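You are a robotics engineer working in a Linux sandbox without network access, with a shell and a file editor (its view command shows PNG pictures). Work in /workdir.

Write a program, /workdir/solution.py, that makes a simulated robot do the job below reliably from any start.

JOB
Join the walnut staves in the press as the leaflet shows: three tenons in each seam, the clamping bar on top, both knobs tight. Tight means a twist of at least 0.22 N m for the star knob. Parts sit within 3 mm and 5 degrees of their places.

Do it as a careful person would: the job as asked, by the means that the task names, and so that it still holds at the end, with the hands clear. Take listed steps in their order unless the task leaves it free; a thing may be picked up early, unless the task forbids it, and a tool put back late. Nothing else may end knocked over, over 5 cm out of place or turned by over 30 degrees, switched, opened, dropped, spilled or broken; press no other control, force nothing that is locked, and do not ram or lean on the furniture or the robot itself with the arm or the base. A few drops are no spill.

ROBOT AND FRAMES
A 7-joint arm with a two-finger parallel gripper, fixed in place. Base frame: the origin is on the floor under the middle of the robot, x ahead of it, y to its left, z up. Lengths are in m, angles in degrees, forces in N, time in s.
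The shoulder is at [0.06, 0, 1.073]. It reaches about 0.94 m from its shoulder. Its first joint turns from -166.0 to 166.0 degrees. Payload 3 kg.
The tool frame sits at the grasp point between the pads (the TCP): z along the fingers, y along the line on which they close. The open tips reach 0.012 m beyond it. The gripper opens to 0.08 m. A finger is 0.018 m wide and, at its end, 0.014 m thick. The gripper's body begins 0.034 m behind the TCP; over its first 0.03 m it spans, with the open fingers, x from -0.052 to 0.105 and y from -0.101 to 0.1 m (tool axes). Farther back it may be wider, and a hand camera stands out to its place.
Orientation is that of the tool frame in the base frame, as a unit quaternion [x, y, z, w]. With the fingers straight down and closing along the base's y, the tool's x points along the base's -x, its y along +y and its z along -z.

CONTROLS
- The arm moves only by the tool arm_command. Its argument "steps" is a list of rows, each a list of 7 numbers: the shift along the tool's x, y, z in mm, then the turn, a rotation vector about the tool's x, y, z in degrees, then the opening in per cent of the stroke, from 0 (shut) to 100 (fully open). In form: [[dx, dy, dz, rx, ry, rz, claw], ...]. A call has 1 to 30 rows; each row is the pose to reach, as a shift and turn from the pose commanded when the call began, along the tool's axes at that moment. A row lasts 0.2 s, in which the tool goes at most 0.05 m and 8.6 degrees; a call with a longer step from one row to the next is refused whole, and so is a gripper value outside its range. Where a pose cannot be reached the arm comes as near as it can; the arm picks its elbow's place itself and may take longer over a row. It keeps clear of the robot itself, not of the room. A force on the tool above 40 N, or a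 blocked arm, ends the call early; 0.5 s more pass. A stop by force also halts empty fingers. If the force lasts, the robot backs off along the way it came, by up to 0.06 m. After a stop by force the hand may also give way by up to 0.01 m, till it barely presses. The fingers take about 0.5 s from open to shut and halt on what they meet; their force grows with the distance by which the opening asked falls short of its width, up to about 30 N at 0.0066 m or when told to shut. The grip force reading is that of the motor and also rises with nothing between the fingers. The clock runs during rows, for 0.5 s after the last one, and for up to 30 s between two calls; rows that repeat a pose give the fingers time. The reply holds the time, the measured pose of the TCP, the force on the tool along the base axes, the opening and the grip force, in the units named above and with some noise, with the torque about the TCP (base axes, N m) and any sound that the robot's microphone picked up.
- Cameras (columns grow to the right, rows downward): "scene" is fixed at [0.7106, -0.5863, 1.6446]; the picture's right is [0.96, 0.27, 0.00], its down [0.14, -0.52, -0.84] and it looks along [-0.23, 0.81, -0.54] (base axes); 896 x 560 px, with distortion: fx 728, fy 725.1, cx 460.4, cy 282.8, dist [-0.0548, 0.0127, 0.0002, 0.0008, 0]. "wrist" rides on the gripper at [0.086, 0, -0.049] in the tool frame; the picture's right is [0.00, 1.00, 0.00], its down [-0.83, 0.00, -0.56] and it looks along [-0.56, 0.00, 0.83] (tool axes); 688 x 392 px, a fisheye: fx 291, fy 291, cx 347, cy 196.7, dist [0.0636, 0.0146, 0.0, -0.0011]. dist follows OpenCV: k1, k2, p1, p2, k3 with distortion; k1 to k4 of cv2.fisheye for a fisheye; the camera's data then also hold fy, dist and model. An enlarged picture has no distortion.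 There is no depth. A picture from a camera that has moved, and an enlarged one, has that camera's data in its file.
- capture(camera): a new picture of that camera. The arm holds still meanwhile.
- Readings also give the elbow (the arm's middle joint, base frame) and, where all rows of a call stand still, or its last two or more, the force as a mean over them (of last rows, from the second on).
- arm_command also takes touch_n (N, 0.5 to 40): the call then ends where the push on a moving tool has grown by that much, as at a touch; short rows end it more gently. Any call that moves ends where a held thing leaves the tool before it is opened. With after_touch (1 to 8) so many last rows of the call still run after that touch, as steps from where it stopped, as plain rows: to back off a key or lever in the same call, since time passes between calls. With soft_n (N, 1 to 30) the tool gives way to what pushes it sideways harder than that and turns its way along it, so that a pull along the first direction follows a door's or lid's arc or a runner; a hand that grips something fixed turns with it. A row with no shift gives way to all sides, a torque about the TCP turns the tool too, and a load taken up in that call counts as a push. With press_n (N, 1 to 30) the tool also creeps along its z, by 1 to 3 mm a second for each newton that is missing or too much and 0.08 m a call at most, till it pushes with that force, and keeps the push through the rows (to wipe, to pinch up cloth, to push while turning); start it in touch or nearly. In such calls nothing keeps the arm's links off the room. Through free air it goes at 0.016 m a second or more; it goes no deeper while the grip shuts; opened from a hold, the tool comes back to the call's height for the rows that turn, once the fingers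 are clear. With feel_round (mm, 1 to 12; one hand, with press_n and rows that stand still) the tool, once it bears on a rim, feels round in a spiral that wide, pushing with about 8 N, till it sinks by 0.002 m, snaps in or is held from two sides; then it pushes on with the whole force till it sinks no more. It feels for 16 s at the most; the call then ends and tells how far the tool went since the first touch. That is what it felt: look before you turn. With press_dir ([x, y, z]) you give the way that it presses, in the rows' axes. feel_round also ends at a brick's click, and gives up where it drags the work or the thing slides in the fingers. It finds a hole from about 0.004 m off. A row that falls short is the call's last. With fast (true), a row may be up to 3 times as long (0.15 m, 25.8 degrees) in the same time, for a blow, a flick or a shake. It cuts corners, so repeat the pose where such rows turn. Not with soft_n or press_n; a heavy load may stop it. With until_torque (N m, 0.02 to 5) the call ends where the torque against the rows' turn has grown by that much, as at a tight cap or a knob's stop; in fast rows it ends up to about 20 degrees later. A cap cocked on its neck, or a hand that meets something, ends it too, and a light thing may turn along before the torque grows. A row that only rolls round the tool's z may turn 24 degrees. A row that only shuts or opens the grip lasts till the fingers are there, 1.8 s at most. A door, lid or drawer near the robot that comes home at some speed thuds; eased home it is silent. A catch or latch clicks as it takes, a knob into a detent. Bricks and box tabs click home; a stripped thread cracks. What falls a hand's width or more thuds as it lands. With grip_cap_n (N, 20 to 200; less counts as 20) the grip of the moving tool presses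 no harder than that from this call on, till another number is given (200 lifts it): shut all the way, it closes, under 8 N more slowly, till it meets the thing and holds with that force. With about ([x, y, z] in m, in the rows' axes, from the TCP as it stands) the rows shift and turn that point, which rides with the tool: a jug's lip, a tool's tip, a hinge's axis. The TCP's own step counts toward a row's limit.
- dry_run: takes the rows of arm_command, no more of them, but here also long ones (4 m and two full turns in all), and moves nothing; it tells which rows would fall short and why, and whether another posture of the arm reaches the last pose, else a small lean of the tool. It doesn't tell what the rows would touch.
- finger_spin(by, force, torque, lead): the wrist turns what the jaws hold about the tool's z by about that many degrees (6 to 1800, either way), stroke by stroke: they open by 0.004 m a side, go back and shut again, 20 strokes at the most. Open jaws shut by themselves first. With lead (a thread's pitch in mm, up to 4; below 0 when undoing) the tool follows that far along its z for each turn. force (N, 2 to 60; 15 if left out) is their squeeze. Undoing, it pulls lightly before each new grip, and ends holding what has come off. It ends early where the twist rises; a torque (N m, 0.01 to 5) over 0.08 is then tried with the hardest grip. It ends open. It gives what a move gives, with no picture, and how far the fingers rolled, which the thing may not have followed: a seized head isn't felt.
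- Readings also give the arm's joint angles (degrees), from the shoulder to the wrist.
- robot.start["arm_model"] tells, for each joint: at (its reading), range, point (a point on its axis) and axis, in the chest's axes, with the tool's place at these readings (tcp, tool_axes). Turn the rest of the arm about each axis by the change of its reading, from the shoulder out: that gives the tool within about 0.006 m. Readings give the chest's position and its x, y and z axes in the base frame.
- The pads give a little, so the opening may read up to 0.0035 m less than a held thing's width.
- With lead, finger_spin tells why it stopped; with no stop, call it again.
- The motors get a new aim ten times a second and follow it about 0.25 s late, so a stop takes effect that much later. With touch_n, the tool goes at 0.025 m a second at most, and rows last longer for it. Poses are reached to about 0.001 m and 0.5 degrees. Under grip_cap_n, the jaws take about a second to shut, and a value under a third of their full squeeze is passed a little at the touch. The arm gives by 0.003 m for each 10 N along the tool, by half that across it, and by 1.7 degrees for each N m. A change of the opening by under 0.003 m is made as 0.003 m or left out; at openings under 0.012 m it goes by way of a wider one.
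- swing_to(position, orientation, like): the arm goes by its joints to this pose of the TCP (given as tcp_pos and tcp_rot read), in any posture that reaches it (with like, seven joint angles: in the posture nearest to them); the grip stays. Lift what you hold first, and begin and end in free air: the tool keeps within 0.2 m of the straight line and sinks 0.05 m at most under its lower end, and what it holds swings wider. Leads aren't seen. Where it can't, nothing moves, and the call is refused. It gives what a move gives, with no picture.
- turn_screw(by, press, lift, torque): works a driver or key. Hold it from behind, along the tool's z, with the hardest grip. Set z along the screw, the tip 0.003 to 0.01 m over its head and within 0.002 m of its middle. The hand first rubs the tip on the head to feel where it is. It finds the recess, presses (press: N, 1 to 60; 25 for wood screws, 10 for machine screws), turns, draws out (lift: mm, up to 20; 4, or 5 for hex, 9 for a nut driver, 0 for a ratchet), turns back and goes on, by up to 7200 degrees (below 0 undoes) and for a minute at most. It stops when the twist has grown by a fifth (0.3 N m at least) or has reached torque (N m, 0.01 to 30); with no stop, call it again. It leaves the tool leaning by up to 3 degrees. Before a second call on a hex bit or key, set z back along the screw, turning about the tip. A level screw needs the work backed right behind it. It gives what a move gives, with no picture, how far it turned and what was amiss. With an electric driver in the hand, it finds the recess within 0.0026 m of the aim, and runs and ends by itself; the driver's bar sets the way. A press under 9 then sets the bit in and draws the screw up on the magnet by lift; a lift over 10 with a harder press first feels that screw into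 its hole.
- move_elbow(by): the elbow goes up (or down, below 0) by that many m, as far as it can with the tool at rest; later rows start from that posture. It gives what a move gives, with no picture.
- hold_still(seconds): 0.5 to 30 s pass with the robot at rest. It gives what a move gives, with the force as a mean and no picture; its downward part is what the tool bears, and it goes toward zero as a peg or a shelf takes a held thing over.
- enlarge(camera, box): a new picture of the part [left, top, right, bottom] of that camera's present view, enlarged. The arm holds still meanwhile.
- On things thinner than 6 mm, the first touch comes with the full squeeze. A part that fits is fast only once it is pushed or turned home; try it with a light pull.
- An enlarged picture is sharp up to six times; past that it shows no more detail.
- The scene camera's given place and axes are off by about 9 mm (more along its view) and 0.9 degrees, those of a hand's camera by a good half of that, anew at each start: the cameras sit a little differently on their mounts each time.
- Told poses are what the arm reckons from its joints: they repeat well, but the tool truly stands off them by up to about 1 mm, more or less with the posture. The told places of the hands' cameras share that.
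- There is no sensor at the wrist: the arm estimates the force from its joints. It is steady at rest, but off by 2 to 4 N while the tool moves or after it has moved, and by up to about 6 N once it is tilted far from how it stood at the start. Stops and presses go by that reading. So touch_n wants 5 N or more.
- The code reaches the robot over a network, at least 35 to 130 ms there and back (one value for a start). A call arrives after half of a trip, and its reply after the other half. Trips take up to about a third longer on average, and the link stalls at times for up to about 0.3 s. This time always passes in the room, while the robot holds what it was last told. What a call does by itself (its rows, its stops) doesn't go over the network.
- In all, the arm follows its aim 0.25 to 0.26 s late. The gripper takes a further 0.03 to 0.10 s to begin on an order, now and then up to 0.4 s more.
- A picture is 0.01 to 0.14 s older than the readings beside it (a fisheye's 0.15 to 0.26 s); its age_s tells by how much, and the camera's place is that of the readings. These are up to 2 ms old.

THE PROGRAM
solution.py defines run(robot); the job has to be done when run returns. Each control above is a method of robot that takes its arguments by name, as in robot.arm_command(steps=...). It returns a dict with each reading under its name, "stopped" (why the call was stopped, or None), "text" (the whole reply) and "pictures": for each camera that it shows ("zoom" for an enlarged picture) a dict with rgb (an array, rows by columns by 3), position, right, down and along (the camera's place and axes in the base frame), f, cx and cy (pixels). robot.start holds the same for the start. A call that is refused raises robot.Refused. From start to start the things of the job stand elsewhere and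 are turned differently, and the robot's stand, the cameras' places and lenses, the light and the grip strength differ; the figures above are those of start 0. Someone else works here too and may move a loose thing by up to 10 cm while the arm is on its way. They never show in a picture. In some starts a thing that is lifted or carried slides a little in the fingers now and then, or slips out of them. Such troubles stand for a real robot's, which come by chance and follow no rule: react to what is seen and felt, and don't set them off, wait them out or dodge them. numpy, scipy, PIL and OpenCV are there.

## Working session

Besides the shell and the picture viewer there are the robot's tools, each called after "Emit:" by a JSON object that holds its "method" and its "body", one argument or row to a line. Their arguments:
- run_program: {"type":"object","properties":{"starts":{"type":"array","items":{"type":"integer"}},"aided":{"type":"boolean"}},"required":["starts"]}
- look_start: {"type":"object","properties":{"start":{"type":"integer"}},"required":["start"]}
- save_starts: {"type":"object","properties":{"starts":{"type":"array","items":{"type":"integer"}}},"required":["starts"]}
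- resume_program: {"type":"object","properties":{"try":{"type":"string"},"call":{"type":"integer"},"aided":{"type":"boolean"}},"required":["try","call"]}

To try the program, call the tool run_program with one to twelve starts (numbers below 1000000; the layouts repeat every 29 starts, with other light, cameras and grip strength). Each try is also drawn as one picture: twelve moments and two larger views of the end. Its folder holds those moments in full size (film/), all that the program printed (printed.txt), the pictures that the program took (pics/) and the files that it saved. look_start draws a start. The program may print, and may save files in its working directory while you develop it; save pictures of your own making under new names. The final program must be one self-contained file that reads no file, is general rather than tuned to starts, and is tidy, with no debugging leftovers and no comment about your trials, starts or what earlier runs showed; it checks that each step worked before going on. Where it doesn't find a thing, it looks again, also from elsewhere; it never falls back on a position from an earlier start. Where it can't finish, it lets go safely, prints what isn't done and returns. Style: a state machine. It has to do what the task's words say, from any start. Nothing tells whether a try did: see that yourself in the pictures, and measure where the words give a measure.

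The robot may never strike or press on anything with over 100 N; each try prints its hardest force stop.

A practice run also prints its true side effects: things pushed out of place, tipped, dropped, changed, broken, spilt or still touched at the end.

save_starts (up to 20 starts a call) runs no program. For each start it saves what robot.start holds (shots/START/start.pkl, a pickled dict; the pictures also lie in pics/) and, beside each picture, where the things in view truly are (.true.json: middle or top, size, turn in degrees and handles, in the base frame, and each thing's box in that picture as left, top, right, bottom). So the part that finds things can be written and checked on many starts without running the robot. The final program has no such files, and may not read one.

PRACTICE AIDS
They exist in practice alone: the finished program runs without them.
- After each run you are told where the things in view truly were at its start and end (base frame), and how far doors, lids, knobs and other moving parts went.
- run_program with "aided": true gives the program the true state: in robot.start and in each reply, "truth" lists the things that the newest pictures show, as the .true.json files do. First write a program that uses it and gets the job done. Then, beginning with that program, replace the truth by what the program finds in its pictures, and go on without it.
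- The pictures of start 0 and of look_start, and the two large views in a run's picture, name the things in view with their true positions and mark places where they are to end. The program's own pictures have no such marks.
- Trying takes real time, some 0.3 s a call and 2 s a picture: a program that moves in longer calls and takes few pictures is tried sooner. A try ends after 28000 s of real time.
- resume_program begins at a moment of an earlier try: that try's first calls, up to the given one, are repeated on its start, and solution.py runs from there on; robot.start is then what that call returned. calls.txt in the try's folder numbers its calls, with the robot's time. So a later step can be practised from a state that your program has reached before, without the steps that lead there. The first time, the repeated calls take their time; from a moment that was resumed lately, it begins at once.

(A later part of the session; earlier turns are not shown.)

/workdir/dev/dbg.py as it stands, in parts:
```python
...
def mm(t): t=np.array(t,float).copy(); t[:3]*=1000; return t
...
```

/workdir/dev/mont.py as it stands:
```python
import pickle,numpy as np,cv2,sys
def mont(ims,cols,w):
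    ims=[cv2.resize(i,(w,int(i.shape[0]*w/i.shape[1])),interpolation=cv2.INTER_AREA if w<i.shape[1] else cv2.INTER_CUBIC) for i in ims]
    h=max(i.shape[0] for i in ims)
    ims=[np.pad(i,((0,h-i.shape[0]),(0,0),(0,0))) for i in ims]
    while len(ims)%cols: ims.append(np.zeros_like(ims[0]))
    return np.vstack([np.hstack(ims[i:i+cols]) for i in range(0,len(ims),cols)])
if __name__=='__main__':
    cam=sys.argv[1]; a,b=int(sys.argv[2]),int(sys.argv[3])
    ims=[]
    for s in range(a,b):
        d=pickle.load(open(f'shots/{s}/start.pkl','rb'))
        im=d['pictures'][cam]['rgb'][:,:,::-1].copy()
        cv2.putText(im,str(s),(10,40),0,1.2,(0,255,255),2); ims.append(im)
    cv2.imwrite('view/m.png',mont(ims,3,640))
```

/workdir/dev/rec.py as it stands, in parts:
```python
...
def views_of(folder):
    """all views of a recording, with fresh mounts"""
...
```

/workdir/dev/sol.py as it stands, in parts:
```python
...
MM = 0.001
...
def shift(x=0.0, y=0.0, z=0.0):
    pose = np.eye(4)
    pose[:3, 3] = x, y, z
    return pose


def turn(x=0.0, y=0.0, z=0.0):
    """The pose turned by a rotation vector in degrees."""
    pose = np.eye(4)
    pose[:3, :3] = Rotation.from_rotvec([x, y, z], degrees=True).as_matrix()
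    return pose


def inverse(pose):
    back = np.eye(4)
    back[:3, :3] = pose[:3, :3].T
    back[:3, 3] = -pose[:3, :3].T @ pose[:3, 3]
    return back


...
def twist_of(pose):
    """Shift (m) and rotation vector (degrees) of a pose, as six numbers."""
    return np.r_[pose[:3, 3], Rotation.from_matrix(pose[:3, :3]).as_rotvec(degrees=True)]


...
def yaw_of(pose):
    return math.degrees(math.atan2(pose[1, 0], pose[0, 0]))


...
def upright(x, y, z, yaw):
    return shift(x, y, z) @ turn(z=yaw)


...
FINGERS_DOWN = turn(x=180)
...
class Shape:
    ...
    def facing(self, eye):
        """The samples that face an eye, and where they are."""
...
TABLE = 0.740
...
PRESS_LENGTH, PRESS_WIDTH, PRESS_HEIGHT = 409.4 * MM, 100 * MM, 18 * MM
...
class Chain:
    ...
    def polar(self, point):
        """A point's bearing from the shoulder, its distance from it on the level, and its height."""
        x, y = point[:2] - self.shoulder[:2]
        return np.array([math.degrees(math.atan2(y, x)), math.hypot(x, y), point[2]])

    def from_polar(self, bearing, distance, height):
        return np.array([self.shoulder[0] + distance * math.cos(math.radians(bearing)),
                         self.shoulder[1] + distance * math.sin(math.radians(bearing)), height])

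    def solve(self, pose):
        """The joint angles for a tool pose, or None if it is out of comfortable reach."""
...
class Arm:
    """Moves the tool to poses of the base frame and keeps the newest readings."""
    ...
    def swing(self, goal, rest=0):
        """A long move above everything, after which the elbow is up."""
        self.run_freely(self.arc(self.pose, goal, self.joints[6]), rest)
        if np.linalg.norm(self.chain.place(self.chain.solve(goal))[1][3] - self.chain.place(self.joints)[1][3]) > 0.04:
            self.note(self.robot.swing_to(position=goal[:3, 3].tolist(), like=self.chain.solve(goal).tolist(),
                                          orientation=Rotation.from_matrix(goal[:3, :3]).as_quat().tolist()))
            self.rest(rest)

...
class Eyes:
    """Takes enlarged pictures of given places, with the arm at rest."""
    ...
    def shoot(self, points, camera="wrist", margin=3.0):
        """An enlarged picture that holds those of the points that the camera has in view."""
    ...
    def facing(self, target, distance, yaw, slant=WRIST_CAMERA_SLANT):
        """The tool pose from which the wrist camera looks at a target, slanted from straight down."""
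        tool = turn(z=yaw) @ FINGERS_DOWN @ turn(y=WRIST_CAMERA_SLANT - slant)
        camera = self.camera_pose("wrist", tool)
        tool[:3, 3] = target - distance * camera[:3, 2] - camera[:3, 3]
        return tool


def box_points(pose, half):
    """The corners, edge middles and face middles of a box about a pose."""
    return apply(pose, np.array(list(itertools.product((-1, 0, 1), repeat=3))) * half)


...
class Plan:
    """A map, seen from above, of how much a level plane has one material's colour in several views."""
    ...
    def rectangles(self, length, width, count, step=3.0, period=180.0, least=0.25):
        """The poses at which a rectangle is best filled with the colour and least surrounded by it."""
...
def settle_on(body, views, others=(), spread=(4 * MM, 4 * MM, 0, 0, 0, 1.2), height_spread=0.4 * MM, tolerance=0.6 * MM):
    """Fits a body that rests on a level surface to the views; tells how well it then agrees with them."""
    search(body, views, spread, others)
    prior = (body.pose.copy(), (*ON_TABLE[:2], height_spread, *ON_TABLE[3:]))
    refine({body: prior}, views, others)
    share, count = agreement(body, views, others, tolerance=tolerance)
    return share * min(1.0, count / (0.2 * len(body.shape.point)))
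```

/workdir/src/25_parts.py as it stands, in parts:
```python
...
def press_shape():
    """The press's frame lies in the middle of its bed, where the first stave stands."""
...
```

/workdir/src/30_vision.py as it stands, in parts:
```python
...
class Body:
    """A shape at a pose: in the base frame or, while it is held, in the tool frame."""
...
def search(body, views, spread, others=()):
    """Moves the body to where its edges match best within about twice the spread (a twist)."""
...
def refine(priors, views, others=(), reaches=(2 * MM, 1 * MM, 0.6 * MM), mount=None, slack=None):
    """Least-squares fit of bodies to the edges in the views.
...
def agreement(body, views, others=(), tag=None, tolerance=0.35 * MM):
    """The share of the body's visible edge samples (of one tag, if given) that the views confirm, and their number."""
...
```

```bash
cd /workdir; cat build.sh dev/rec.py dev/exp1.py dev/dbg.py dev/stats.py; ls shots/3 shots/3/pics; python3 -c "
import json;d=json.load(open([f for f in __import__('glob').glob('shots/3/pics/*scene*true.json')][0]));print(json.dumps(d)[:1800])"
```

```text
#!/bin/bash
cd /workdir && python3 - <<'P'
import glob,re
t='\n\n\n'.join(open(f).read().strip('\n') for f in sorted(glob.glob('src/*.py')))+'\n'
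open('dev/sol.py','w').write(t)
P
import pickle,glob,os,time,numpy as np,cv2,traceback
class Recorder:
    def __init__(s,robot):
        s._r=robot; s.Refused=robot.Refused; s.start=robot.start; s.calls=[]; s.t0=time.time(); s.tr=0
    def __getattr__(s,name):
        def f(**kw):
            t=time.time()
            try: r=getattr(s._r,name)(**kw)
            except s._r.Refused as e:
                s.calls.append((name,kw,('refused',str(e)))); raise
            s.tr+=time.time()-t
            c=dict(r); c['pictures']={k:{a:b for a,b in p.items() if a!='rgb'} for k,p in r.get('pictures',{}).items()}
            s.calls.append((name,kw,c)); return r
        return f
    def save(s):
        pickle.dump((s.start,s.calls),open('rec.pkl','wb'))
        print(f'real {time.time()-s.t0:.0f}s, of that in calls {s.tr:.0f}s, {len(s.calls)} calls')
class End(BaseException): pass
class Replayer:
    class Refused(Exception): pass
    def __init__(s,folder,stop=None):
        s.folder=folder; s.start,s.calls=pickle.load(open(folder+'/rec.pkl','rb')); s.i=0; s.stop=stop
        s.files=[f for f in sorted(glob.glob(folder+'/pics/*.png'),key=lambda f:int(os.path.basename(f).split('_')[0])) if not os.path.basename(f).startswith('000')]
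        n=sum(len(c[2]['pictures']) for c in s.calls if isinstance(c[2],dict)); s.files=s.files[len(s.files)-n:]; s.k=0
    def next(s):
        name,kw,c=s.calls[s.i]; s.i+=1
        if isinstance(c,tuple): return name,kw,c
        c=dict(c); c['pictures']={k:dict(p) for k,p in c['pictures'].items()}
        for p in c['pictures'].values(): p['rgb']=cv2.imread(s.files[s.k])[:,:,::-1].copy(); s.k+=1
        return name,kw,c
    def __getattr__(s,name):
        def f(**kw):
            if s.i>=len(s.calls) or s.i==s.stop: raise End()
            if s.calls[s.i][0]!=name: print('replay diverges at',s.i,name,'recorded',s.calls[s.i][0]); raise End()
            _,_,c=s.next()
            if isinstance(c,tuple): raise s.Refused(c[1])
            return c
        return f
def views_of(folder):
    """all views of a recording, with fresh mounts"""
    import sol
    r=Replayer(folder); arm=sol.Arm(r); eyes=sol.Eyes(r,arm); V=[]
    while r.i<len(r.calls):
        name,kw,c=r.next()
        if isinstance(c,tuple): continue
        if 'tcp_pos' in c: arm.note(c)
        if name=='enlarge':
            v=sol.View(c['pictures']['zoom'],eyes.mount[kw['camera']],arm.pose,arm.width); v.call=r.i; V.append(v)
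    return V,eyes,arm
def run_with(robot,fn):
    r=Recorder(robot)
    try: fn(r)
    except Exception: traceback.print_exc(file=__import__('sys').stdout)
    finally: r.save()
from dbg import *
import time
def main(robot):
    arm=Arm(robot); eyes=Eyes(robot,arm); ch=arm.chain
    b0=ch.polar(arm.pose[:3,3])[0]; PRESS=press_shape(); press=None
    for off in (0,40,-40,80,-80):
        b=b0+off; c=ch.from_polar(b,0.55,TABLE)
        arm.swing(eyes.facing(c,0.53,b+180,20),rest=2)
        F=upright(*c,b)
        v=eyes.shoot(box_points(F,(0.25,0.4,0)))
        for pose in Plan([v],maple,F,(0.45,0.6),TABLE+PRESS_HEIGHT,3*MM).rectangles(PRESS_LENGTH,PRESS_WIDTH,3):
            c=Body(PRESS,pose); q=settle_on(c,[v],spread=(6*MM,6*MM,3*MM,0.2,0.2,1.5),height_spread=5*MM,tolerance=1.5*MM); print(off,mm(twist_of(c.pose)),q)
            if q>0.7: press=c; break
        if press: break
    P=upright(*press.pose[:2,3],0.758,yaw_of(press.pose))
    if (inverse(P)@np.r_[ch.shoulder,1])[1]>0: P=P@turn(z=180)
    pickle.dump(P,open('P.pkl','wb'))
    away=yaw_of(P)+90
    for u in (0.4,0,-0.45):
        F=P@shift(u,0.03,0)
        T=eyes.facing(F[:3,3],0.5,away+180,20)
        print(u,ch.solve(T))
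        arm.swing(T,rest=3); print(arm.joints)
        eyes.shoot(box_points(F,(0.36,0.36,0)))
    for rel,u in ((90,0),(180,0),(270,0)):
        T=P@shift(u,0,0.35)@turn(z=rel+90)@FINGERS_DOWN
        print(rel,ch.solve(T))
        try: arm.swing(T,rest=4)
        except Trouble as e: print(e); continue
        print(arm.joints,mm(twist_of(inverse(T)@arm.pose)))
        for e in (1,-1): eyes.shoot(box_points(P@shift(e*0.11),(0.1,0.055,0.01)))
import numpy as np, cv2, pickle, sys
sys.path.insert(0,'/workdir/dev')
import sol
from sol import *
from mont import mont
np.set_printoptions(precision=3,suppress=True,linewidth=170)
def overlay(view,bodies,others=(),up=1):
    im=view.rgb[:,:,::-1].copy()
    if up!=1: im=cv2.resize(im,None,fx=up,fy=up,interpolation=cv2.INTER_CUBIC)
    for b in bodies:
        oth=[o for o in (*bodies,*others) if o is not b]
        if view.lens.model:
            pose=view.in_camera(b); i,loc=b.shape.facing(inverse(pose)[:3,3]); px=view.lens.project(apply(pose,loc)); ok=np.ones(len(px),bool)
        else:
            s=EdgeScan(view,b,oth,1.5*MM)
            if not s.count: continue
            pose=view.in_camera(b); i,loc=b.shape.facing(inverse(pose)[:3,3])
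            px=view.lens.project(apply(pose,loc[np.isin(i,s.index)])); ok=s.matched(0.35*MM)
        for p,o in zip(px,ok):
            if abs(p).max()<5000: cv2.circle(im,tuple(int(v) for v in np.rint(((p+.5)*up-.5)*16)),24,(0,255,0) if o else (255,0,255),-1,cv2.LINE_AA,4)
    return im
def mm(t): t=np.array(t,float).copy(); t[:3]*=1000; return t
def ortho(view,frame,z,xr,yr,res):
    xs=np.arange(xr[0],xr[1],res)+res/2; ys=np.arange(yr[1],yr[0],-res)-res/2
    X,Y=np.meshgrid(xs,ys); P=apply(frame,np.stack([X,Y,0*X],-1)); P[...,2]=z
    px=view.pixels(P); im=sample(view.rgb,px)[:,:,::-1].copy(); im[~view.lens.inside(px)]=0
    return im
def grid(im,xr,yr,res,step):
    for k in range(int(np.ceil(xr[0]/step)),int(xr[1]/step)+1):
        c=int((k*step-xr[0])/res); im[::4,min(c,im.shape[1]-1)]=(255,255,0); cv2.putText(im,f'{k*step*1000:.0f}',(c+1,10),0,0.35,(255,255,0))
    for k in range(int(np.ceil(yr[0]/step)),int(yr[1]/step)+1):
        c=int((yr[1]-k*step)/res); im[min(c,im.shape[0]-1),::4]=(255,255,0); cv2.putText(im,f'{k*step*1000:.0f}',(1,c-1),0,0.35,(255,255,0))
    return im
import pickle,json,numpy as np
for s in range(0,32):
    d=pickle.load(open(f'shots/{s}/start.pkl','rb'))
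    T=json.load(open(f'shots/{s}/pics/000_scene.true.json'))['things']
    W=json.load(open(f'shots/{s}/pics/000_wrist.true.json'))['things']
    seen={tuple(t['centre']):t for t in T+W}
    T=list(seen.values())
    ten=np.array([t['centre'] for t in T if 'tenon' in t['name']])
    o=f"{s:2d} tcp {np.round(d['tcp_pos'],2)} ch {d['chest position'][2]:.3f} z0 {min(t['foot_top_z'][0] for t in T)} n{len(T)} "
    for t in T:
        if 'tenon' in t['name']: continue
        o+=f"|{t['name'][0]}{'*' if t['tilt'] else ''} {t['centre'][0]:.2f},{t['centre'][1]:.2f},{t['yaw']:.0f}"
    if len(ten): o+=f"|T {np.round(ten.mean(0)[:2],2)}"
    rs=[np.hypot(t['centre'][0]-.06,t['centre'][1]) for t in T]
    print(o, f'r {min(rs):.2f}-{max(rs):.2f}')
    sz={(t['name'],tuple(t['size'])) for t in T}
    if s==0: S=sz
    elif sz-S: print(sz-S)
shots/3:
pics
start.pkl

shots/3/pics:
000_scene.json
000_scene.png
000_scene.true.json
000_wrist.json
000_wrist.png
000_wrist.true.json
{"time_s": 0.0, "things": [{"name": "outer walnut stave", "centre": [0.156, 0.672, 0.768], "size": [0.3, 0.024, 0.056], "yaw": 44.0, "tilt": 0, "foot_top_z": [0.74, 0.796], "box": [375, 334, 525, 416]}, {"name": "small loose tenon", "centre": [0.592, 0.225, 0.772], "size": [0.022, 0.008, 0.04], "yaw": -49.0, "tilt": 0, "foot_top_z": [0.752, 0.792], "box": [566, 206, 573, 219]}, {"name": "small loose tenon", "centre": [0.628, 0.257, 0.772], "size": [0.022, 0.008, 0.04], "yaw": -49.0, "tilt": 0, "foot_top_z": [0.752, 0.792], "box": [548, 201, 555, 215]}, {"name": "small loose tenon", "centre": [0.664, 0.289, 0.772], "size": [0.022, 0.008, 0.04], "yaw": -49.0, "tilt": 0, "foot_top_z": [0.752, 0.792], "box": [531, 196, 537, 210]}, {"name": "inner walnut stave", "centre": [0.027, 0.822, 0.768], "size": [0.3, 0.024,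 0.056], "yaw": 46.0, "tilt": 0, "foot_top_z": [0.74, 0.796], "box": [304, 400, 468, 492]}, {"name": "small loose tenon", "centre": [0.62, 0.194, 0.772], "size": [0.022, 0.008, 0.04], "yaw": -49.0, "tilt": 0, "foot_top_z": [0.752, 0.792], "box": [573, 198, 579, 213]}, {"name": "small loose tenon", "centre": [0.656, 0.226, 0.772], "size": [0.022, 0.008, 0.04], "yaw": -49.0, "tilt": 0, "foot_top_z": [0.752, 0.792], "box": [556, 194, 561, 208]}, {"name": "small loose tenon", "centre": [0.692, 0.257, 0.772], "size": [0.022, 0.008, 0.04], "yaw": -49.0, "tilt": 0, "foot_top_z": [0.752, 0.792], "box": [539, 189, 545, 202]}, {"name": "inner walnut stave", "centre": [0.597, 0.347, 0.768], "size": [0.3, 0.024, 0.056], "yaw": 53.0, "tilt": 0, "foot_top_z": [0.74, 0.796], "box": [462, 202, 585, 246]}, {"name": "small loose tenon", "centre": [0.648, 0.162, 0.772], "size": [0.022, 0.008, 0.04], "yaw": -49.0, "tilt": 0, "foot_top_z": [0.752, 0.792], "box": [580, 192, 586, 205]}, 
```

View /workdir/start0/pics/000_scene.png

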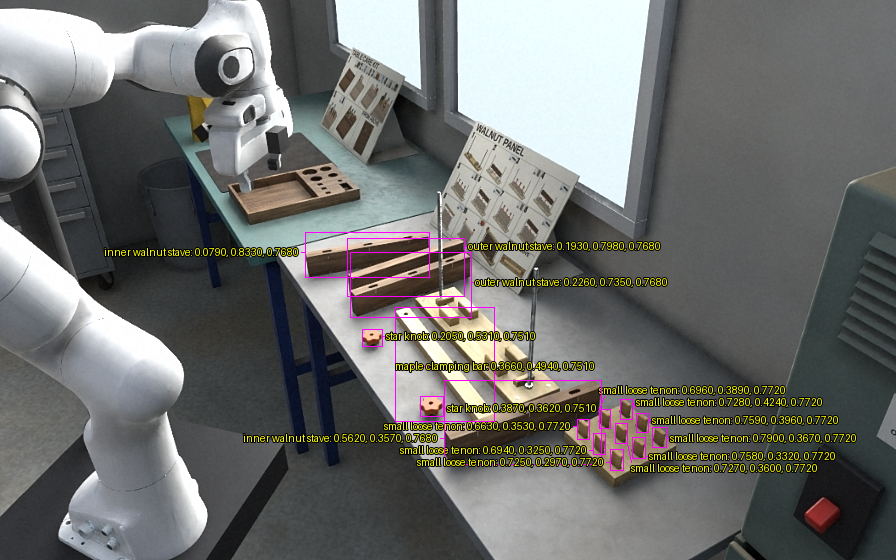

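```bash
cd /workdir; cat > dev/exp1.py <<'E'
from dbg import *
import time
def main(robot):
    arm=Arm(robot); eyes=Eyes(robot,arm); ch=arm.chain
    b0=ch.polar(arm.pose[:3,3])[0]; PRESS=press_shape(); press=None
    def station(b):
        c=ch.from_polar(b,0.6,TABLE)
        arm.swing(eyes.facing(c,0.55,b+180,25),rest=2)
        F=upright(*c,b)
        return F,eyes.shoot(box_points(F@shift(0.05),(0.35,0.3,0)))
    for off in (0,-40,40,-80,80):
        F,v=station(b0+off)
        for pose in Plan([v],maple,F,(0.45,0.6),TABLE+PRESS_HEIGHT,3*MM).rectangles(PRESS_LENGTH,PRESS_WIDTH,3):
            c=Body(PRESS,pose); q=settle_on(c,[v],spread=(6*MM,6*MM,3*MM,0.2,0.2,1.5),height_spread=5*MM,tolerance=1.5*MM); print(off,mm(twist_of(c.pose)),q)
            if q>0.7: press=c; break
        if press: break
    P=upright(*press.pose[:2,3],0.758,yaw_of(press.pose))
    if (inverse(P)@np.r_[ch.shoulder,1])[1]>0: P=P@turn(z=180)
    pickle.dump(P,open('P.pkl','wb'))
    bp=ch.polar(P[:3,3])[0]
    for off in (40,0,-40): station(bp+off)
    for rel,u in ((90,0),(180,0),(270,0)):
        T=P@shift(u,0,0.35)@turn(z=rel+90)@FINGERS_DOWN
        print(rel,ch.solve(T))
        try: arm.swing(T,rest=4)
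        except Trouble as e: print(e); continue
        print(arm.joints,mm(twist_of(inverse(T)@arm.pose)))
        for e in (1,-1):
            try: eyes.shoot(box_points(P@shift(e*0.11),(0.1,0.055,0.01)))
            except Trouble as e: print(e)
    eyes.shoot(box_points(P@shift(0,0,0.12),(0.21,0.05,0.15)),'scene')
E
./build.sh; cat solution.py
```

```text
import sys; sys.path.insert(0,'/workdir/dev')
import rec, exp1
def run(robot): rec.run_with(robot,exp1.main)
```

Emit:
{"method": "run_program", "body": {
  "starts": [0,3,5,9,19,22]
}}

```text
start 0: the program ran to its end; ended at 33 s after 22 calls; force stops 0; side effects: none; picture: runs/008_start0/film.png
truly, at the start (base frame, m): outer walnut stave middle [0.226, 0.735, 0.768], turned 49.0 degrees; small loose tenon middle [0.663, 0.353, 0.772], turned -43.0 degrees; small loose tenon middle [0.696, 0.389, 0.772], turned -43.0 degrees; small loose tenon middle [0.728, 0.424, 0.772], turned -43.0 degrees; inner walnut stave middle [0.079, 0.833, 0.768], turned 35.0 degrees; small loose tenon middle [0.694, 0.325, 0.772], turned -43.0 degrees; small loose tenon middle [0.727, 0.36, 0.772], turned -43.0 degrees; small loose tenon middle [0.759, 0.396, 0.772], turned -43.0 degrees; inner walnut stave middle [0.562, 0.357, 0.768], turned 41.0 degrees; small loose tenon middle [0.725, 0.297, 0.772], turned -43.0 degrees; small loose tenon middle [0.758, 0.332, 0.772], turned -43.0 degrees; small loose tenon middle [0.79, 0.367, 0.772], turned -43.0 degrees; outer walnut stave middle [0.193, 0.798, 0.768], turned 49.0 degrees; maple clamping bar middle [0.366, 0.494, 0.751], turned -48.0 degrees; star knob middle [0.205, 0.531, 0.751], turned -28.0 degrees; star knob middle [0.387, 0.362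, 0.751], turned 141.0 degrees
truly, at the end (base frame, m): outer walnut stave middle [0.226, 0.735, 0.768], turned 49.0 degrees; small loose tenon middle [0.663, 0.353, 0.772], turned -43.0 degrees; small loose tenon middle [0.696, 0.389, 0.772], turned -43.0 degrees; small loose tenon middle [0.728, 0.424, 0.772], turned -43.0 degrees; inner walnut stave middle [0.079, 0.833, 0.768], turned 35.0 degrees; small loose tenon middle [0.694, 0.325, 0.772], turned -43.0 degrees; small loose tenon middle [0.727, 0.36, 0.772], turned -43.0 degrees; small loose tenon middle [0.759, 0.396, 0.772], turned -43.0 degrees; inner walnut stave middle [0.562, 0.357, 0.768], turned 41.0 degrees; small loose tenon middle [0.725, 0.297, 0.772], turned -43.0 degrees; small loose tenon middle [0.758, 0.332, 0.772], turned -43.0 degrees; small loose tenon middle [0.79, 0.367, 0.772], turned -43.0 degrees; outer walnut stave middle [0.193, 0.798, 0.768], turned 49.0 degrees; maple clamping bar middle [0.366, 0.494, 0.751], turned -48.0 degrees; star knob middle [0.205, 0.531, 0.751], turned -28.0 degrees; star knob middle [0.387, 0.362, 0.751], turned 141.0 degrees
0 [349.33  648.87  750.151   0.014   0.147 135.566] 0.5509761388286334
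0 [378.596 621.061 749.366  -0.032  -0.062 135.592] 0.5788849347568209
0 [416.442 582.778 750.532   0.093  -0.036 135.619] 0.9841521394611727
90 [ 58.553  23.596   0.     80.727   0.004  75.668 102.935]
[ 44.6  24.6  17.9  80.5  -7.5  76.2 107.3] [ 0.69  -0.785  0.9    0.149  0.063  0.136]
180 [58.549 23.625  0.    80.684  0.004 75.682 12.931]
[57.7 23.7  1.1 80.5 -0.5 75.8 13.3] [0.154 0.188 0.2   0.106 0.044 0.08 ]
270 [ 58.56   23.636   0.     80.667   0.004  75.688 -77.058]
[ 47.5  24.2  14.1  80.6  -5.8  75.8 -73.8] [-0.115 -0.057 -0.2    0.212 -0.087  0.03 ]
real 34s, of that in calls 33s, 22 calls

start 3: the program ran to its end; ended at 43 s after 28 calls; force stops 0; side effects: none; picture: runs/008_start3/film.png
truly, at the start (base frame, m): outer walnut stave middle [0.156, 0.672, 0.768], turned 44.0 degrees; small loose tenon middle [0.592, 0.225, 0.772], turned -49.0 degrees; small loose tenon middle [0.628, 0.257, 0.772], turned -49.0 degrees; small loose tenon middle [0.664, 0.289, 0.772], turned -49.0 degrees; inner walnut stave middle [0.027, 0.822, 0.768], turned 46.0 degrees; small loose tenon middle [0.62, 0.194, 0.772], turned -49.0 degrees; small loose tenon middle [0.656, 0.226, 0.772], turned -49.0 degrees; small loose tenon middle [0.692, 0.257, 0.772], turned -49.0 degrees; inner walnut stave middle [0.597, 0.347, 0.768], turned 53.0 degrees; small loose tenon middle [0.648, 0.162, 0.772], turned -49.0 degrees; small loose tenon middle [0.684, 0.194, 0.772], turned -49.0 degrees; small loose tenon middle [0.72, 0.226, 0.772], turned -49.0 degrees; outer walnut stave middle [0.094, 0.742, 0.768], turned 43.0 degrees; maple clamping bar middle [0.29, 0.473, 0.751], turned -44.0 degrees; star knob middle [0.332, 0.736, 0.751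], turned 84.0 degrees; star knob middle [0.269, 0.401, 0.751], turned 20.0 degrees
truly, at the end (base frame, m): outer walnut stave middle [0.156, 0.672, 0.768], turned 44.0 degrees; small loose tenon middle [0.592, 0.225, 0.772], turned -49.0 degrees; small loose tenon middle [0.628, 0.257, 0.772], turned -49.0 degrees; small loose tenon middle [0.664, 0.289, 0.772], turned -49.0 degrees; inner walnut stave middle [0.027, 0.822, 0.768], turned 46.0 degrees; small loose tenon middle [0.62, 0.194, 0.772], turned -49.0 degrees; small loose tenon middle [0.656, 0.226, 0.772], turned -49.0 degrees; small loose tenon middle [0.692, 0.257, 0.772], turned -49.0 degrees; inner walnut stave middle [0.597, 0.347, 0.768], turned 53.0 degrees; small loose tenon middle [0.648, 0.162, 0.772], turned -49.0 degrees; small loose tenon middle [0.684, 0.194, 0.772], turned -49.0 degrees; small loose tenon middle [0.72, 0.226, 0.772], turned -49.0 degrees; outer walnut stave middle [0.094, 0.742, 0.768], turned 43.0 degrees; maple clamping bar middle [0.29, 0.473, 0.751], turned -44.0 degrees; star knob middle [0.332, 0.736, 0.751], turned 84.0 degrees; star knob middle [0.269, 0.401, 0.751], turned 20.0 degrees
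0 [617.191 174.406 748.629  -0.056  -0.114  42.177] 0.18377321603128055
0 [672.076 224.505 750.236  -0.279  -0.019  40.724] 0.17880184331797236
0 [733.456 279.661 756.677   0.014  -0.115  41.325] 0.18023887079261672
40 [386.048 546.592 754.355   0.172  -0.12  134.914] 0.9236334405144695
90 [ 59.203  14.296   0.     94.245  -0.004  71.459 104.29 ]
[ 40.1  15.6  21.7  93.9  -5.7  72.  107.8] [ 0.04   0.254  1.8    0.449  0.186 -0.057]
180 [59.204 14.299  0.    94.241 -0.004 71.46  14.291]
[32.5 16.3 30.6 94.1 -8.9 72.  20. ] [ 0.524  0.534 -0.1    0.256 -0.018 -0.008]
270 [ 59.205  14.297   0.     94.243  -0.004  71.46  -75.708]
[ 57.3  14.4   2.1  94.1  -0.6  71.7 -75.5] [ 0.173  0.382  0.4   -0.212  0.088 -0.057]
real 39s, of that in calls 37s, 28 calls

start 5: the program ran to its end; ended at 43 s after 28 calls; force stops 0; side effects: none; picture: runs/008_start5/film.png
truly, at the start (base frame, m): outer walnut stave middle [0.485, 0.262, 0.768], turned -2.0 degrees; small loose tenon middle [0.535, -0.277, 0.772], turned -103.0 degrees; small loose tenon middle [0.581, -0.288, 0.772], turned -103.0 degrees; small loose tenon middle [0.628, -0.299, 0.772], turned -103.0 degrees; inner walnut stave middle [0.541, 0.484, 0.768], turned -21.0 degrees; small loose tenon middle [0.525, -0.318, 0.772], turned -103.0 degrees; small loose tenon middle [0.572, -0.329, 0.772], turned -103.0 degrees; small loose tenon middle [0.618, -0.34, 0.772], turned -103.0 degrees; inner walnut stave middle [0.47, -0.215, 0.768], turned -2.0 degrees; small loose tenon middle [0.515, -0.359, 0.772], turned -103.0 degrees; small loose tenon middle [0.562, -0.37, 0.772], turned -103.0 degrees; small loose tenon middle [0.609, -0.381, 0.772], turned -103.0 degrees; outer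 walnut stave middle [0.525, 0.344, 0.768], turned 6.0 degrees; maple clamping bar middle [0.472, 0.028, 0.751], turned -88.0 degrees; star knob middle [0.371, 0.057, 0.751], turned -173.0 degrees; star knob middle [0.398, -0.141, 0.751], turned 24.0 degrees
truly, at the end (base frame, m): outer walnut stave middle [0.485, 0.262, 0.768], turned -2.0 degrees; small loose tenon middle [0.535, -0.277, 0.772], turned -103.0 degrees; small loose tenon middle [0.581, -0.288, 0.772], turned -103.0 degrees; small loose tenon middle [0.628, -0.299, 0.772], turned -103.0 degrees; inner walnut stave middle [0.541, 0.484, 0.768], turned -21.0 degrees; small loose tenon middle [0.525, -0.318, 0.772], turned -103.0 degrees; small loose tenon middle [0.572, -0.329, 0.772], turned -103.0 degrees; small loose tenon middle [0.618, -0.34, 0.772], turned -103.0 degrees; inner walnut stave middle [0.47, -0.215, 0.768], turned -2.0 degrees; small loose tenon middle [0.515, -0.359, 0.772], turned -103.0 degrees; small loose tenon middle [0.562, -0.37, 0.772], turned -103.0 degrees; small loose tenon middle [0.609, -0.381, 0.772], turned -103.0 degrees; outer walnut stave middle [0.525, 0.344, 0.768], turned 6.0 degrees; maple clamping bar middle [0.472, 0.028, 0.751], turned -88.0 degrees; star knob middle [0.371, 0.057, 0.751], turned -173.0 degrees; star knob middle [0.398, -0.141, 0.751], turned 24.0 degrees
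0 [ 563.365 -152.734  767.243    0.044   -0.04    89.561] 0.6012269938650306
0 [ 560.444 -172.565  761.497   -0.083   -0.108   86.721] 0.4423548650858545
0 [563.927 -19.602 768.752   0.072  -0.187  89.521] 0.6335483870967742
40 [558.924  18.921 762.391   0.129  -0.015  89.578] 0.8499234303215927
90 [  2.205  -9.776   0.    124.197  -0.003  65.568  92.598]
[-25.2 -10.6  25.8 123.9   5.2  66.1  88.4] [-0.418  0.48   0.7    0.325  0.161 -0.097]
180 [  2.196  -9.78    0.    124.202  -0.003  65.568   2.589]
[-16.5 -10.5  17.7 124.4   3.3  65.2   0.1] [-0.074  0.279 -0.3    0.113 -0.344  0.037]
270 [  2.193  -9.766   0.    124.187  -0.003  65.569 -87.414]
[-13.3 -10.1  14.6 124.2   2.8  65.7 -89.4] [-0.077  0.224  0.1    0.    -0.     0.227]
real 40s, of that in calls 38s, 28 calls

start 9: the program ran to its end; ended at 27 s after 18 calls; force stops 0; side effects: none; picture: runs/008_start9/film.png
truly, at the start (base frame, m): outer walnut stave middle [0.769, -0.407, 0.768], turned -136.0 degrees; small loose tenon middle [0.239, -0.52, 0.772], turned -132.0 degrees; small loose tenon middle [0.275, -0.552, 0.772], turned -132.0 degrees; small loose tenon middle [0.311, -0.584, 0.772], turned -132.0 degrees; inner walnut stave middle [0.953, -0.02, 0.768], turned 156.0 degrees; small loose tenon middle [0.211, -0.552, 0.772], turned -132.0 degrees; small loose tenon middle [0.247, -0.584, 0.772], turned -132.0 degrees; small loose tenon middle [0.283, -0.616, 0.772], turned -132.0 degrees; inner walnut stave middle [0.407, -0.554, 0.768], turned -30.0 degrees; small loose tenon middle [0.183, -0.583, 0.772], turned -132.0 degrees; small loose tenon middle [0.219, -0.615, 0.772], turned -132.0 degrees; small loose tenon middle [0.255, -0.647, 0.772],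 turned -132.0 degrees; outer walnut stave middle [0.808, -0.12, 0.768], turned -52.0 degrees; maple clamping bar middle [0.557, -0.288, 0.751], turned -133.0 degrees; star knob middle [0.654, -0.084, 0.751], turned 90.0 degrees; star knob middle [0.516, -0.236, 0.751], turned 52.0 degrees
truly, at the end (base frame, m): outer walnut stave middle [0.769, -0.407, 0.768], turned -136.0 degrees; small loose tenon middle [0.239, -0.52, 0.772], turned -132.0 degrees; small loose tenon middle [0.275, -0.552, 0.772], turned -132.0 degrees; small loose tenon middle [0.311, -0.584, 0.772], turned -132.0 degrees; inner walnut stave middle [0.953, -0.02, 0.768], turned 156.0 degrees; small loose tenon middle [0.211, -0.552, 0.772], turned -132.0 degrees; small loose tenon middle [0.247, -0.584, 0.772], turned -132.0 degrees; small loose tenon middle [0.283, -0.616, 0.772], turned -132.0 degrees; inner walnut stave middle [0.407, -0.554, 0.768], turned -30.0 degrees; small loose tenon middle [0.183, -0.583, 0.772], turned -132.0 degrees; small loose tenon middle [0.219, -0.615, 0.772], turned -132.0 degrees; small loose tenon middle [0.255, -0.647, 0.772], turned -132.0 degrees; outer walnut stave middle [0.808, -0.12, 0.768], turned -52.0 degrees; maple clamping bar middle [0.557, -0.288, 0.751], turned -133.0 degrees; star knob middle [0.654, -0.084, 0.751], turned 90.0 degrees; star knob middle [0.516, -0.236, 0.751], turned 52.0 degrees
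0 [ 613.466 -391.451  751.884   -0.019    0.021   45.768] 0.9619909502262444
90 [-35.272  22.488   0.     82.392  -0.004  75.117  98.954]
[-32.3  22.9  -3.7  82.1   1.2  75.3  98.4] [-0.225  0.126  1.9    0.134 -0.317  0.229]
180 [-35.275  22.498   0.     82.378  -0.004  75.121   8.951]
[-39.9  22.6   5.8  82.3  -2.3  75.1  10. ] [-0.264 -0.51  -0.4    0.02  -0.255 -0.182]
270 [-35.271  22.506   0.     82.366  -0.004  75.125 -81.045]
[-49.7  23.4  18.3  82.3  -7.5  75.5 -76.7] [-0.205  0.292  0.3   -0.045  0.106  0.079]
real 30s, of that in calls 29s, 18 calls

start 19: the program ran to its end; ended at 28 s after 20 calls; force stops 0; side effects: none; picture: runs/008_start19/film.png
truly, at the start (base frame, m): outer walnut stave middle [0.591, 0.302, 0.768], turned -8.0 degrees; small loose tenon middle [0.6, -0.254, 0.772], turned -124.0 degrees; small loose tenon middle [0.64, -0.281, 0.772], turned -124.0 degrees; small loose tenon middle [0.68, -0.308, 0.772], turned -124.0 degrees; inner walnut stave middle [0.583, 0.551, 0.768], turned -14.0 degrees; small loose tenon middle [0.577, -0.289, 0.772], turned -124.0 degrees; small loose tenon middle [0.616, -0.316, 0.772], turned -124.0 degrees; small loose tenon middle [0.656, -0.343, 0.772], turned -124.0 degrees; inner walnut stave middle [0.575, -0.181, 0.768], turned -4.0 degrees; small loose tenon middle [0.553, -0.323, 0.772], turned -124.0 degrees; small loose tenon middle [0.593, -0.35, 0.772], turned -124.0 degrees; small loose tenon middle [0.632, -0.377, 0.772], turned -124.0 degrees; outer walnut stave middle [0.575, 0.409, 0.768], turned 3.0 degrees; maple clamping bar middle [0.682, 0.059, 0.751], turned -91.0 degrees; star knob middle [0.508, -0.033, 0.751], turned 127.0 degrees;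 star knob middle [0.493, 0.053, 0.751], turned 80.0 degrees
truly, at the end (base frame, m): outer walnut stave middle [0.591, 0.302, 0.768], turned -8.0 degrees; small loose tenon middle [0.6, -0.254, 0.772], turned -124.0 degrees; small loose tenon middle [0.64, -0.281, 0.772], turned -124.0 degrees; small loose tenon middle [0.68, -0.308, 0.772], turned -124.0 degrees; inner walnut stave middle [0.583, 0.551, 0.768], turned -14.0 degrees; small loose tenon middle [0.577, -0.289, 0.772], turned -124.0 degrees; small loose tenon middle [0.616, -0.316, 0.772], turned -124.0 degrees; small loose tenon middle [0.656, -0.343, 0.772], turned -124.0 degrees; inner walnut stave middle [0.575, -0.181, 0.768], turned -4.0 degrees; small loose tenon middle [0.553, -0.323, 0.772], turned -124.0 degrees; small loose tenon middle [0.593, -0.35, 0.772], turned -124.0 degrees; small loose tenon middle [0.632, -0.377, 0.772], turned -124.0 degrees; outer walnut stave middle [0.575, 0.409, 0.768], turned 3.0 degrees; maple clamping bar middle [0.682, 0.059, 0.751], turned -91.0 degrees; star knob middle [0.508, -0.033, 0.751], turned 127.0 degrees; star knob middle [0.493, 0.053, 0.751], turned 80.0 degrees
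0 [613.711 111.719 753.828  -0.04    0.004  89.689] 0.5705009276437848
0 [613.671  85.96  753.539   0.008  -0.031  89.724] 0.6021825396825397
0 [613.441  59.405 753.719   0.085   0.028  89.71 ] 0.8940677966101694
90 [  6.097   0.058   0.    112.93    0.     67.012  96.391]
[-17.6  -0.1  23.8 113.    0.2  66.9  96.3] [ 0.794 -0.245 -1.2   -0.162  0.162 -0.128]
180 [  6.11    0.062   0.    112.924   0.     67.013   6.404]
[-16.1  -0.2  22.3 113.3  -0.1  66.4   6.5] [ 0.243  0.294  0.5    0.113 -0.459  0.054]
270 [  6.113   0.04    0.    112.951   0.     67.008 -83.593]
[-14.9   0.3  20.9 112.5   0.1  67.6 -83.5] [ 0.204 -0.16  -0.5   -0.405 -0.08   0.197]
real 31s, of that in calls 30s, 20 calls

start 22: the program ran to its end; ended at 27 s after 20 calls; force stops 0; side effects: none; picture: runs/008_start22/film.png
truly, at the start (base frame, m): outer walnut stave middle [0.72, -0.121, 0.768], turned -42.0 degrees; small loose tenon middle [0.334, -0.614, 0.772], turned -128.0 degrees; small loose tenon middle [0.373, -0.644, 0.772], turned -128.0 degrees; small loose tenon middle [0.411, -0.673, 0.772], turned -128.0 degrees; inner walnut stave middle [0.871, 0.03, 0.768], turned 132.0 degrees; small loose tenon middle [0.309, -0.648, 0.772], turned -128.0 degrees; small loose tenon middle [0.347, -0.677, 0.772], turned -128.0 degrees; small loose tenon middle [0.385, -0.706, 0.772], turned -128.0 degrees; inner walnut stave middle [0.601, -0.48, 0.768], turned 47.0 degrees; small loose tenon middle [0.283, -0.681, 0.772], turned -128.0 degrees; small loose tenon middle [0.321, -0.71, 0.772], turned -128.0 degrees; small loose tenon middle [0.359, -0.739, 0.772], turned -128.0 degrees; outer walnut stave middle [0.815, -0.068, 0.768], turned -64.0 degrees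; maple clamping bar middle [0.522, -0.265, 0.751], turned -137.0 degrees; star knob middle [0.357, -0.333, 0.751], turned 20.0 degrees; star knob middle [0.294, -0.398, 0.751], turned 164.0 degrees
truly, at the end (base frame, m): outer walnut stave middle [0.72, -0.121, 0.768], turned -42.0 degrees; small loose tenon middle [0.334, -0.614, 0.772], turned -128.0 degrees; small loose tenon middle [0.373, -0.644, 0.772], turned -128.0 degrees; small loose tenon middle [0.411, -0.673, 0.772], turned -128.0 degrees; inner walnut stave middle [0.871, 0.03, 0.768], turned 132.0 degrees; small loose tenon middle [0.309, -0.648, 0.772], turned -128.0 degrees; small loose tenon middle [0.347, -0.677, 0.772], turned -128.0 degrees; small loose tenon middle [0.385, -0.706, 0.772], turned -128.0 degrees; inner walnut stave middle [0.601, -0.48, 0.768], turned 47.0 degrees; small loose tenon middle [0.283, -0.681, 0.772], turned -128.0 degrees; small loose tenon middle [0.321, -0.71, 0.772], turned -128.0 degrees; small loose tenon middle [0.359, -0.739, 0.772], turned -128.0 degrees; outer walnut stave middle [0.815, -0.068, 0.768], turned -64.0 degrees; maple clamping bar middle [0.522, -0.265, 0.751], turned -137.0 degrees; star knob middle [0.357, -0.333, 0.751], turned 20.0 degrees; star knob middle [0.294, -0.398, 0.751], turned 164.0 degrees
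0 [ 575.993 -358.262  757.18    -0.236    0.008   44.949] 0.9625876851130164
90 [-34.765  12.777   0.     96.331  -0.001  70.882 100.286]
[-51.6  13.3  18.7  96.5  -4.7  70.9 103. ] [-0.729 -0.251  0.4   -0.018 -0.256 -0.23 ]
180 [-34.756  12.765   0.     96.348  -0.001  70.878  10.294]
[-56.   13.8  23.7  96.3  -5.8  71.   14.2] [-0.456  0.261  0.1   -0.15  -0.062  0.126]
270 [-34.762  12.748   0.     96.372  -0.001  70.871 -79.712]
[-64.5  15.   33.5  96.2  -8.7  71.4 -74.1] [-0.402  0.11  -0.1    0.     0.    -0.08 ]
real 31s, of that in calls 30s, 20 calls
```

```bash
cd /workdir; ls runs
```

```text
003_start1
004_start1
005_start1
006_start1
007_start3
008_start0
008_start19
008_start22
008_start3
008_start5
008_start9
```

```bash
cd /workdir; cat > dev/show1.py <<'E'
from dbg import *
import rec
ims=[]
for f in sys.argv[1:]:
    V,eyes,arm=rec.views_of(f)
    W=[v for v in V if v.on_wrist]
    S=W[-9:-6]
    ims+= [cv2.resize(v.rgb[:,:,::-1],(520,520),interpolation=cv2.INTER_AREA) for v in S]
    print([ (v.rgb.shape,round(v.lens.focal[0])) for v in S])
rows=[np.hstack(ims[i:i+3]) for i in range(0,len(ims),3)]
cv2.imwrite('view/a.png',np.vstack(rows))
E
python3 dev/show1.py runs/008_start3 runs/008_start9
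```

```text
[((688, 688, 3), 464), ((688, 688, 3), 465), ((688, 688, 3), 464)]
[((688, 688, 3), 462), ((688, 688, 3), 466), ((688, 688, 3), 468)]
```

View /workdir/view/a.png

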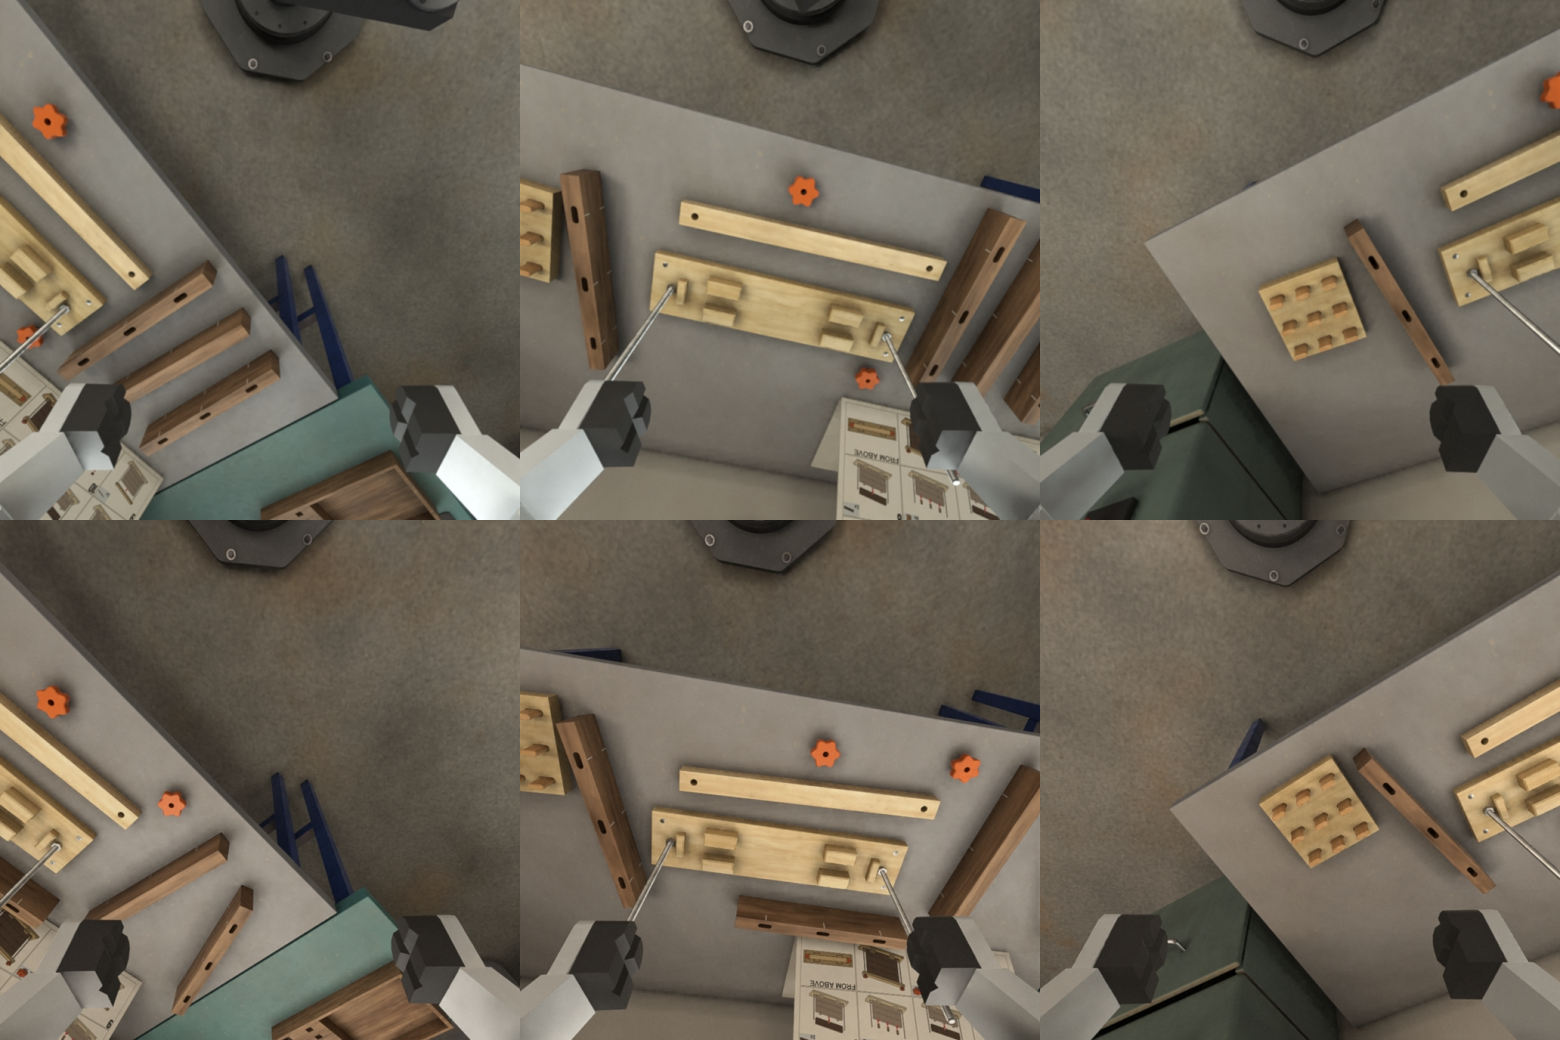

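```bash
cd /workdir; cat > dev/cal.py <<'E'
from dbg import *
import rec,time
SLACK=(0.3*MM,)*3+(0.03,)*3
def calibrate(f,verbose=True):
    V,eyes,arm=rec.views_of(f); P=pickle.load(open(f+'/P.pkl','rb'))
    W=[v for v in V if v.on_wrist]; C=W[-6:]; S=W[-9:-6]
    press=Body(press_shape(),P.copy()); m=eyes.mount['wrist']
    t=time.time()
    prior=(P.copy(),(15*MM,15*MM,0.5*MM,0.05,0.05,2))
    # first guess of each view's own error
    refine({press:prior},[S[1]]+C,reaches=(12*MM,8*MM,5*MM,3*MM,2*MM),mount=m)
    refine({press:prior},[S[1]]+C,reaches=(1.5*MM,1*MM,0.6*MM),mount=m,slack=SLACK)
    if verbose: print(f,'mount',mm(twist_of(m.error)),'press',mm(twist_of(press.pose))[[0,1,2,5]],[round(agreement(press,[v])[0],2) for v in C],round(time.time()-t,1))
    if verbose: print('   slack',np.std([mm(twist_of(v.slack)) for v in C],axis=0))
    sc=[v for v in V if not v.on_wrist]
    if sc:
        b=Body(press.shape,press.pose.copy()); search(b,sc,(12*MM,12*MM,12*MM,0.5,0.5,0.5)); 
        v=sc[0]; v.mount.error=inverse(v.told)@press.pose@inverse(b.pose)@v.told
        refine({press:(press.pose.copy(),(1e-6,)*3+(1e-4,)*3)},sc,reaches=(5*MM,3*MM,2*MM,1*MM),mount=v.mount)
        if verbose: print('   scene',mm(twist_of(v.mount.error)),agreement(press,sc,tolerance=0.7*MM))
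    return V,eyes,arm,press
if __name__=='__main__':
    for f in sys.argv[1:]: calibrate(f)
E
python3 dev/cal.py runs/008_*
```

```text
runs/008_start0 mount [-1.995 -6.384 -8.255 -0.506 -0.178  0.062] press [418.544 579.781 758.1   -44.749] [np.float64(0.22), np.float64(0.12), np.float64(0.96), np.float64(0.99), np.float64(0.87), np.float64(0.62)] 0.4
   slack [0.048 0.062 0.114 0.007 0.005 0.006]
   scene [-3.549 -7.205 -3.319  0.341 -0.239  0.035] (np.float64(0.9484320557491289), np.int64(1007))
runs/008_start19 mount [  0.391   1.203 -11.013   0.227   0.276  -0.304] press [611.428  59.902 757.809 -89.85 ] [np.float64(0.94), np.float64(0.95), np.float64(0.96), np.float64(0.98), np.float64(0.96), np.float64(0.96)] 0.3
   slack [0.097 0.193 0.163 0.012 0.011 0.007]
   scene [ 2.248 -7.347 -2.969 -0.5   -0.013 -0.881] (np.float64(0.9593318809005084), np.int64(979))
runs/008_start22 mount [ 0.728  4.64  -0.107  0.115  0.432  0.037] press [ 581.314 -355.284  758.042 -135.034] [np.float64(0.95), np.float64(1.0), np.float64(0.98), np.float64(0.99), np.float64(1.0), np.float64(1.0)] 0.3
   slack [0.073 0.089 0.083 0.004 0.007 0.004]
   scene [-0.653 -1.214 -3.348 -0.392 -0.201 -0.501] (np.float64(0.9695652173913043), np.int64(978))
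runs/008_start3 mount [ 1.323  3.629 -6.148 -0.018 -0.644 -0.068] press [390.302 545.507 757.984 -45.015] [np.float64(0.96), np.float64(1.0), np.float64(0.95), np.float64(0.96), np.float64(0.99), np.float64(0.98)] 0.3
   slack [0.067 0.117 0.106 0.009 0.006 0.003]
   scene [ -6.078  -4.147 -10.163  -0.37   -0.278   0.542] (np.float64(0.9461538461538461), np.int64(1001))
runs/008_start5 mount [ 4.599 -8.281  1.114 -0.367 -0.614 -0.499] press [555.583  16.627 758.045 -89.932] [np.float64(0.52), np.float64(0.44), np.float64(0.96), np.float64(0.9), np.float64(0.84), np.float64(0.59)] 0.3
   slack [0.142 0.105 0.165 0.007 0.011 0.004]
   scene [ 5.771  0.726 10.631 -0.551 -0.056  0.875] (np.float64(0.96105702364395), np.int64(1008))
runs/008_start9 mount [ 0.44  -0.219 -3.942 -0.475  0.232  0.747] press [ 616.806 -390.758  758.012 -135.084] [np.float64(0.96), np.float64(1.0), np.float64(0.97), np.float64(0.98), np.float64(1.0), np.float64(0.98)] 0.3
   slack [0.063 0.103 0.073 0.008 0.006 0.003]
   scene [-15.695 -14.763  -5.497   0.132  -0.541  -0.587] (np.float64(0.7450980392156863), np.int64(975))
```

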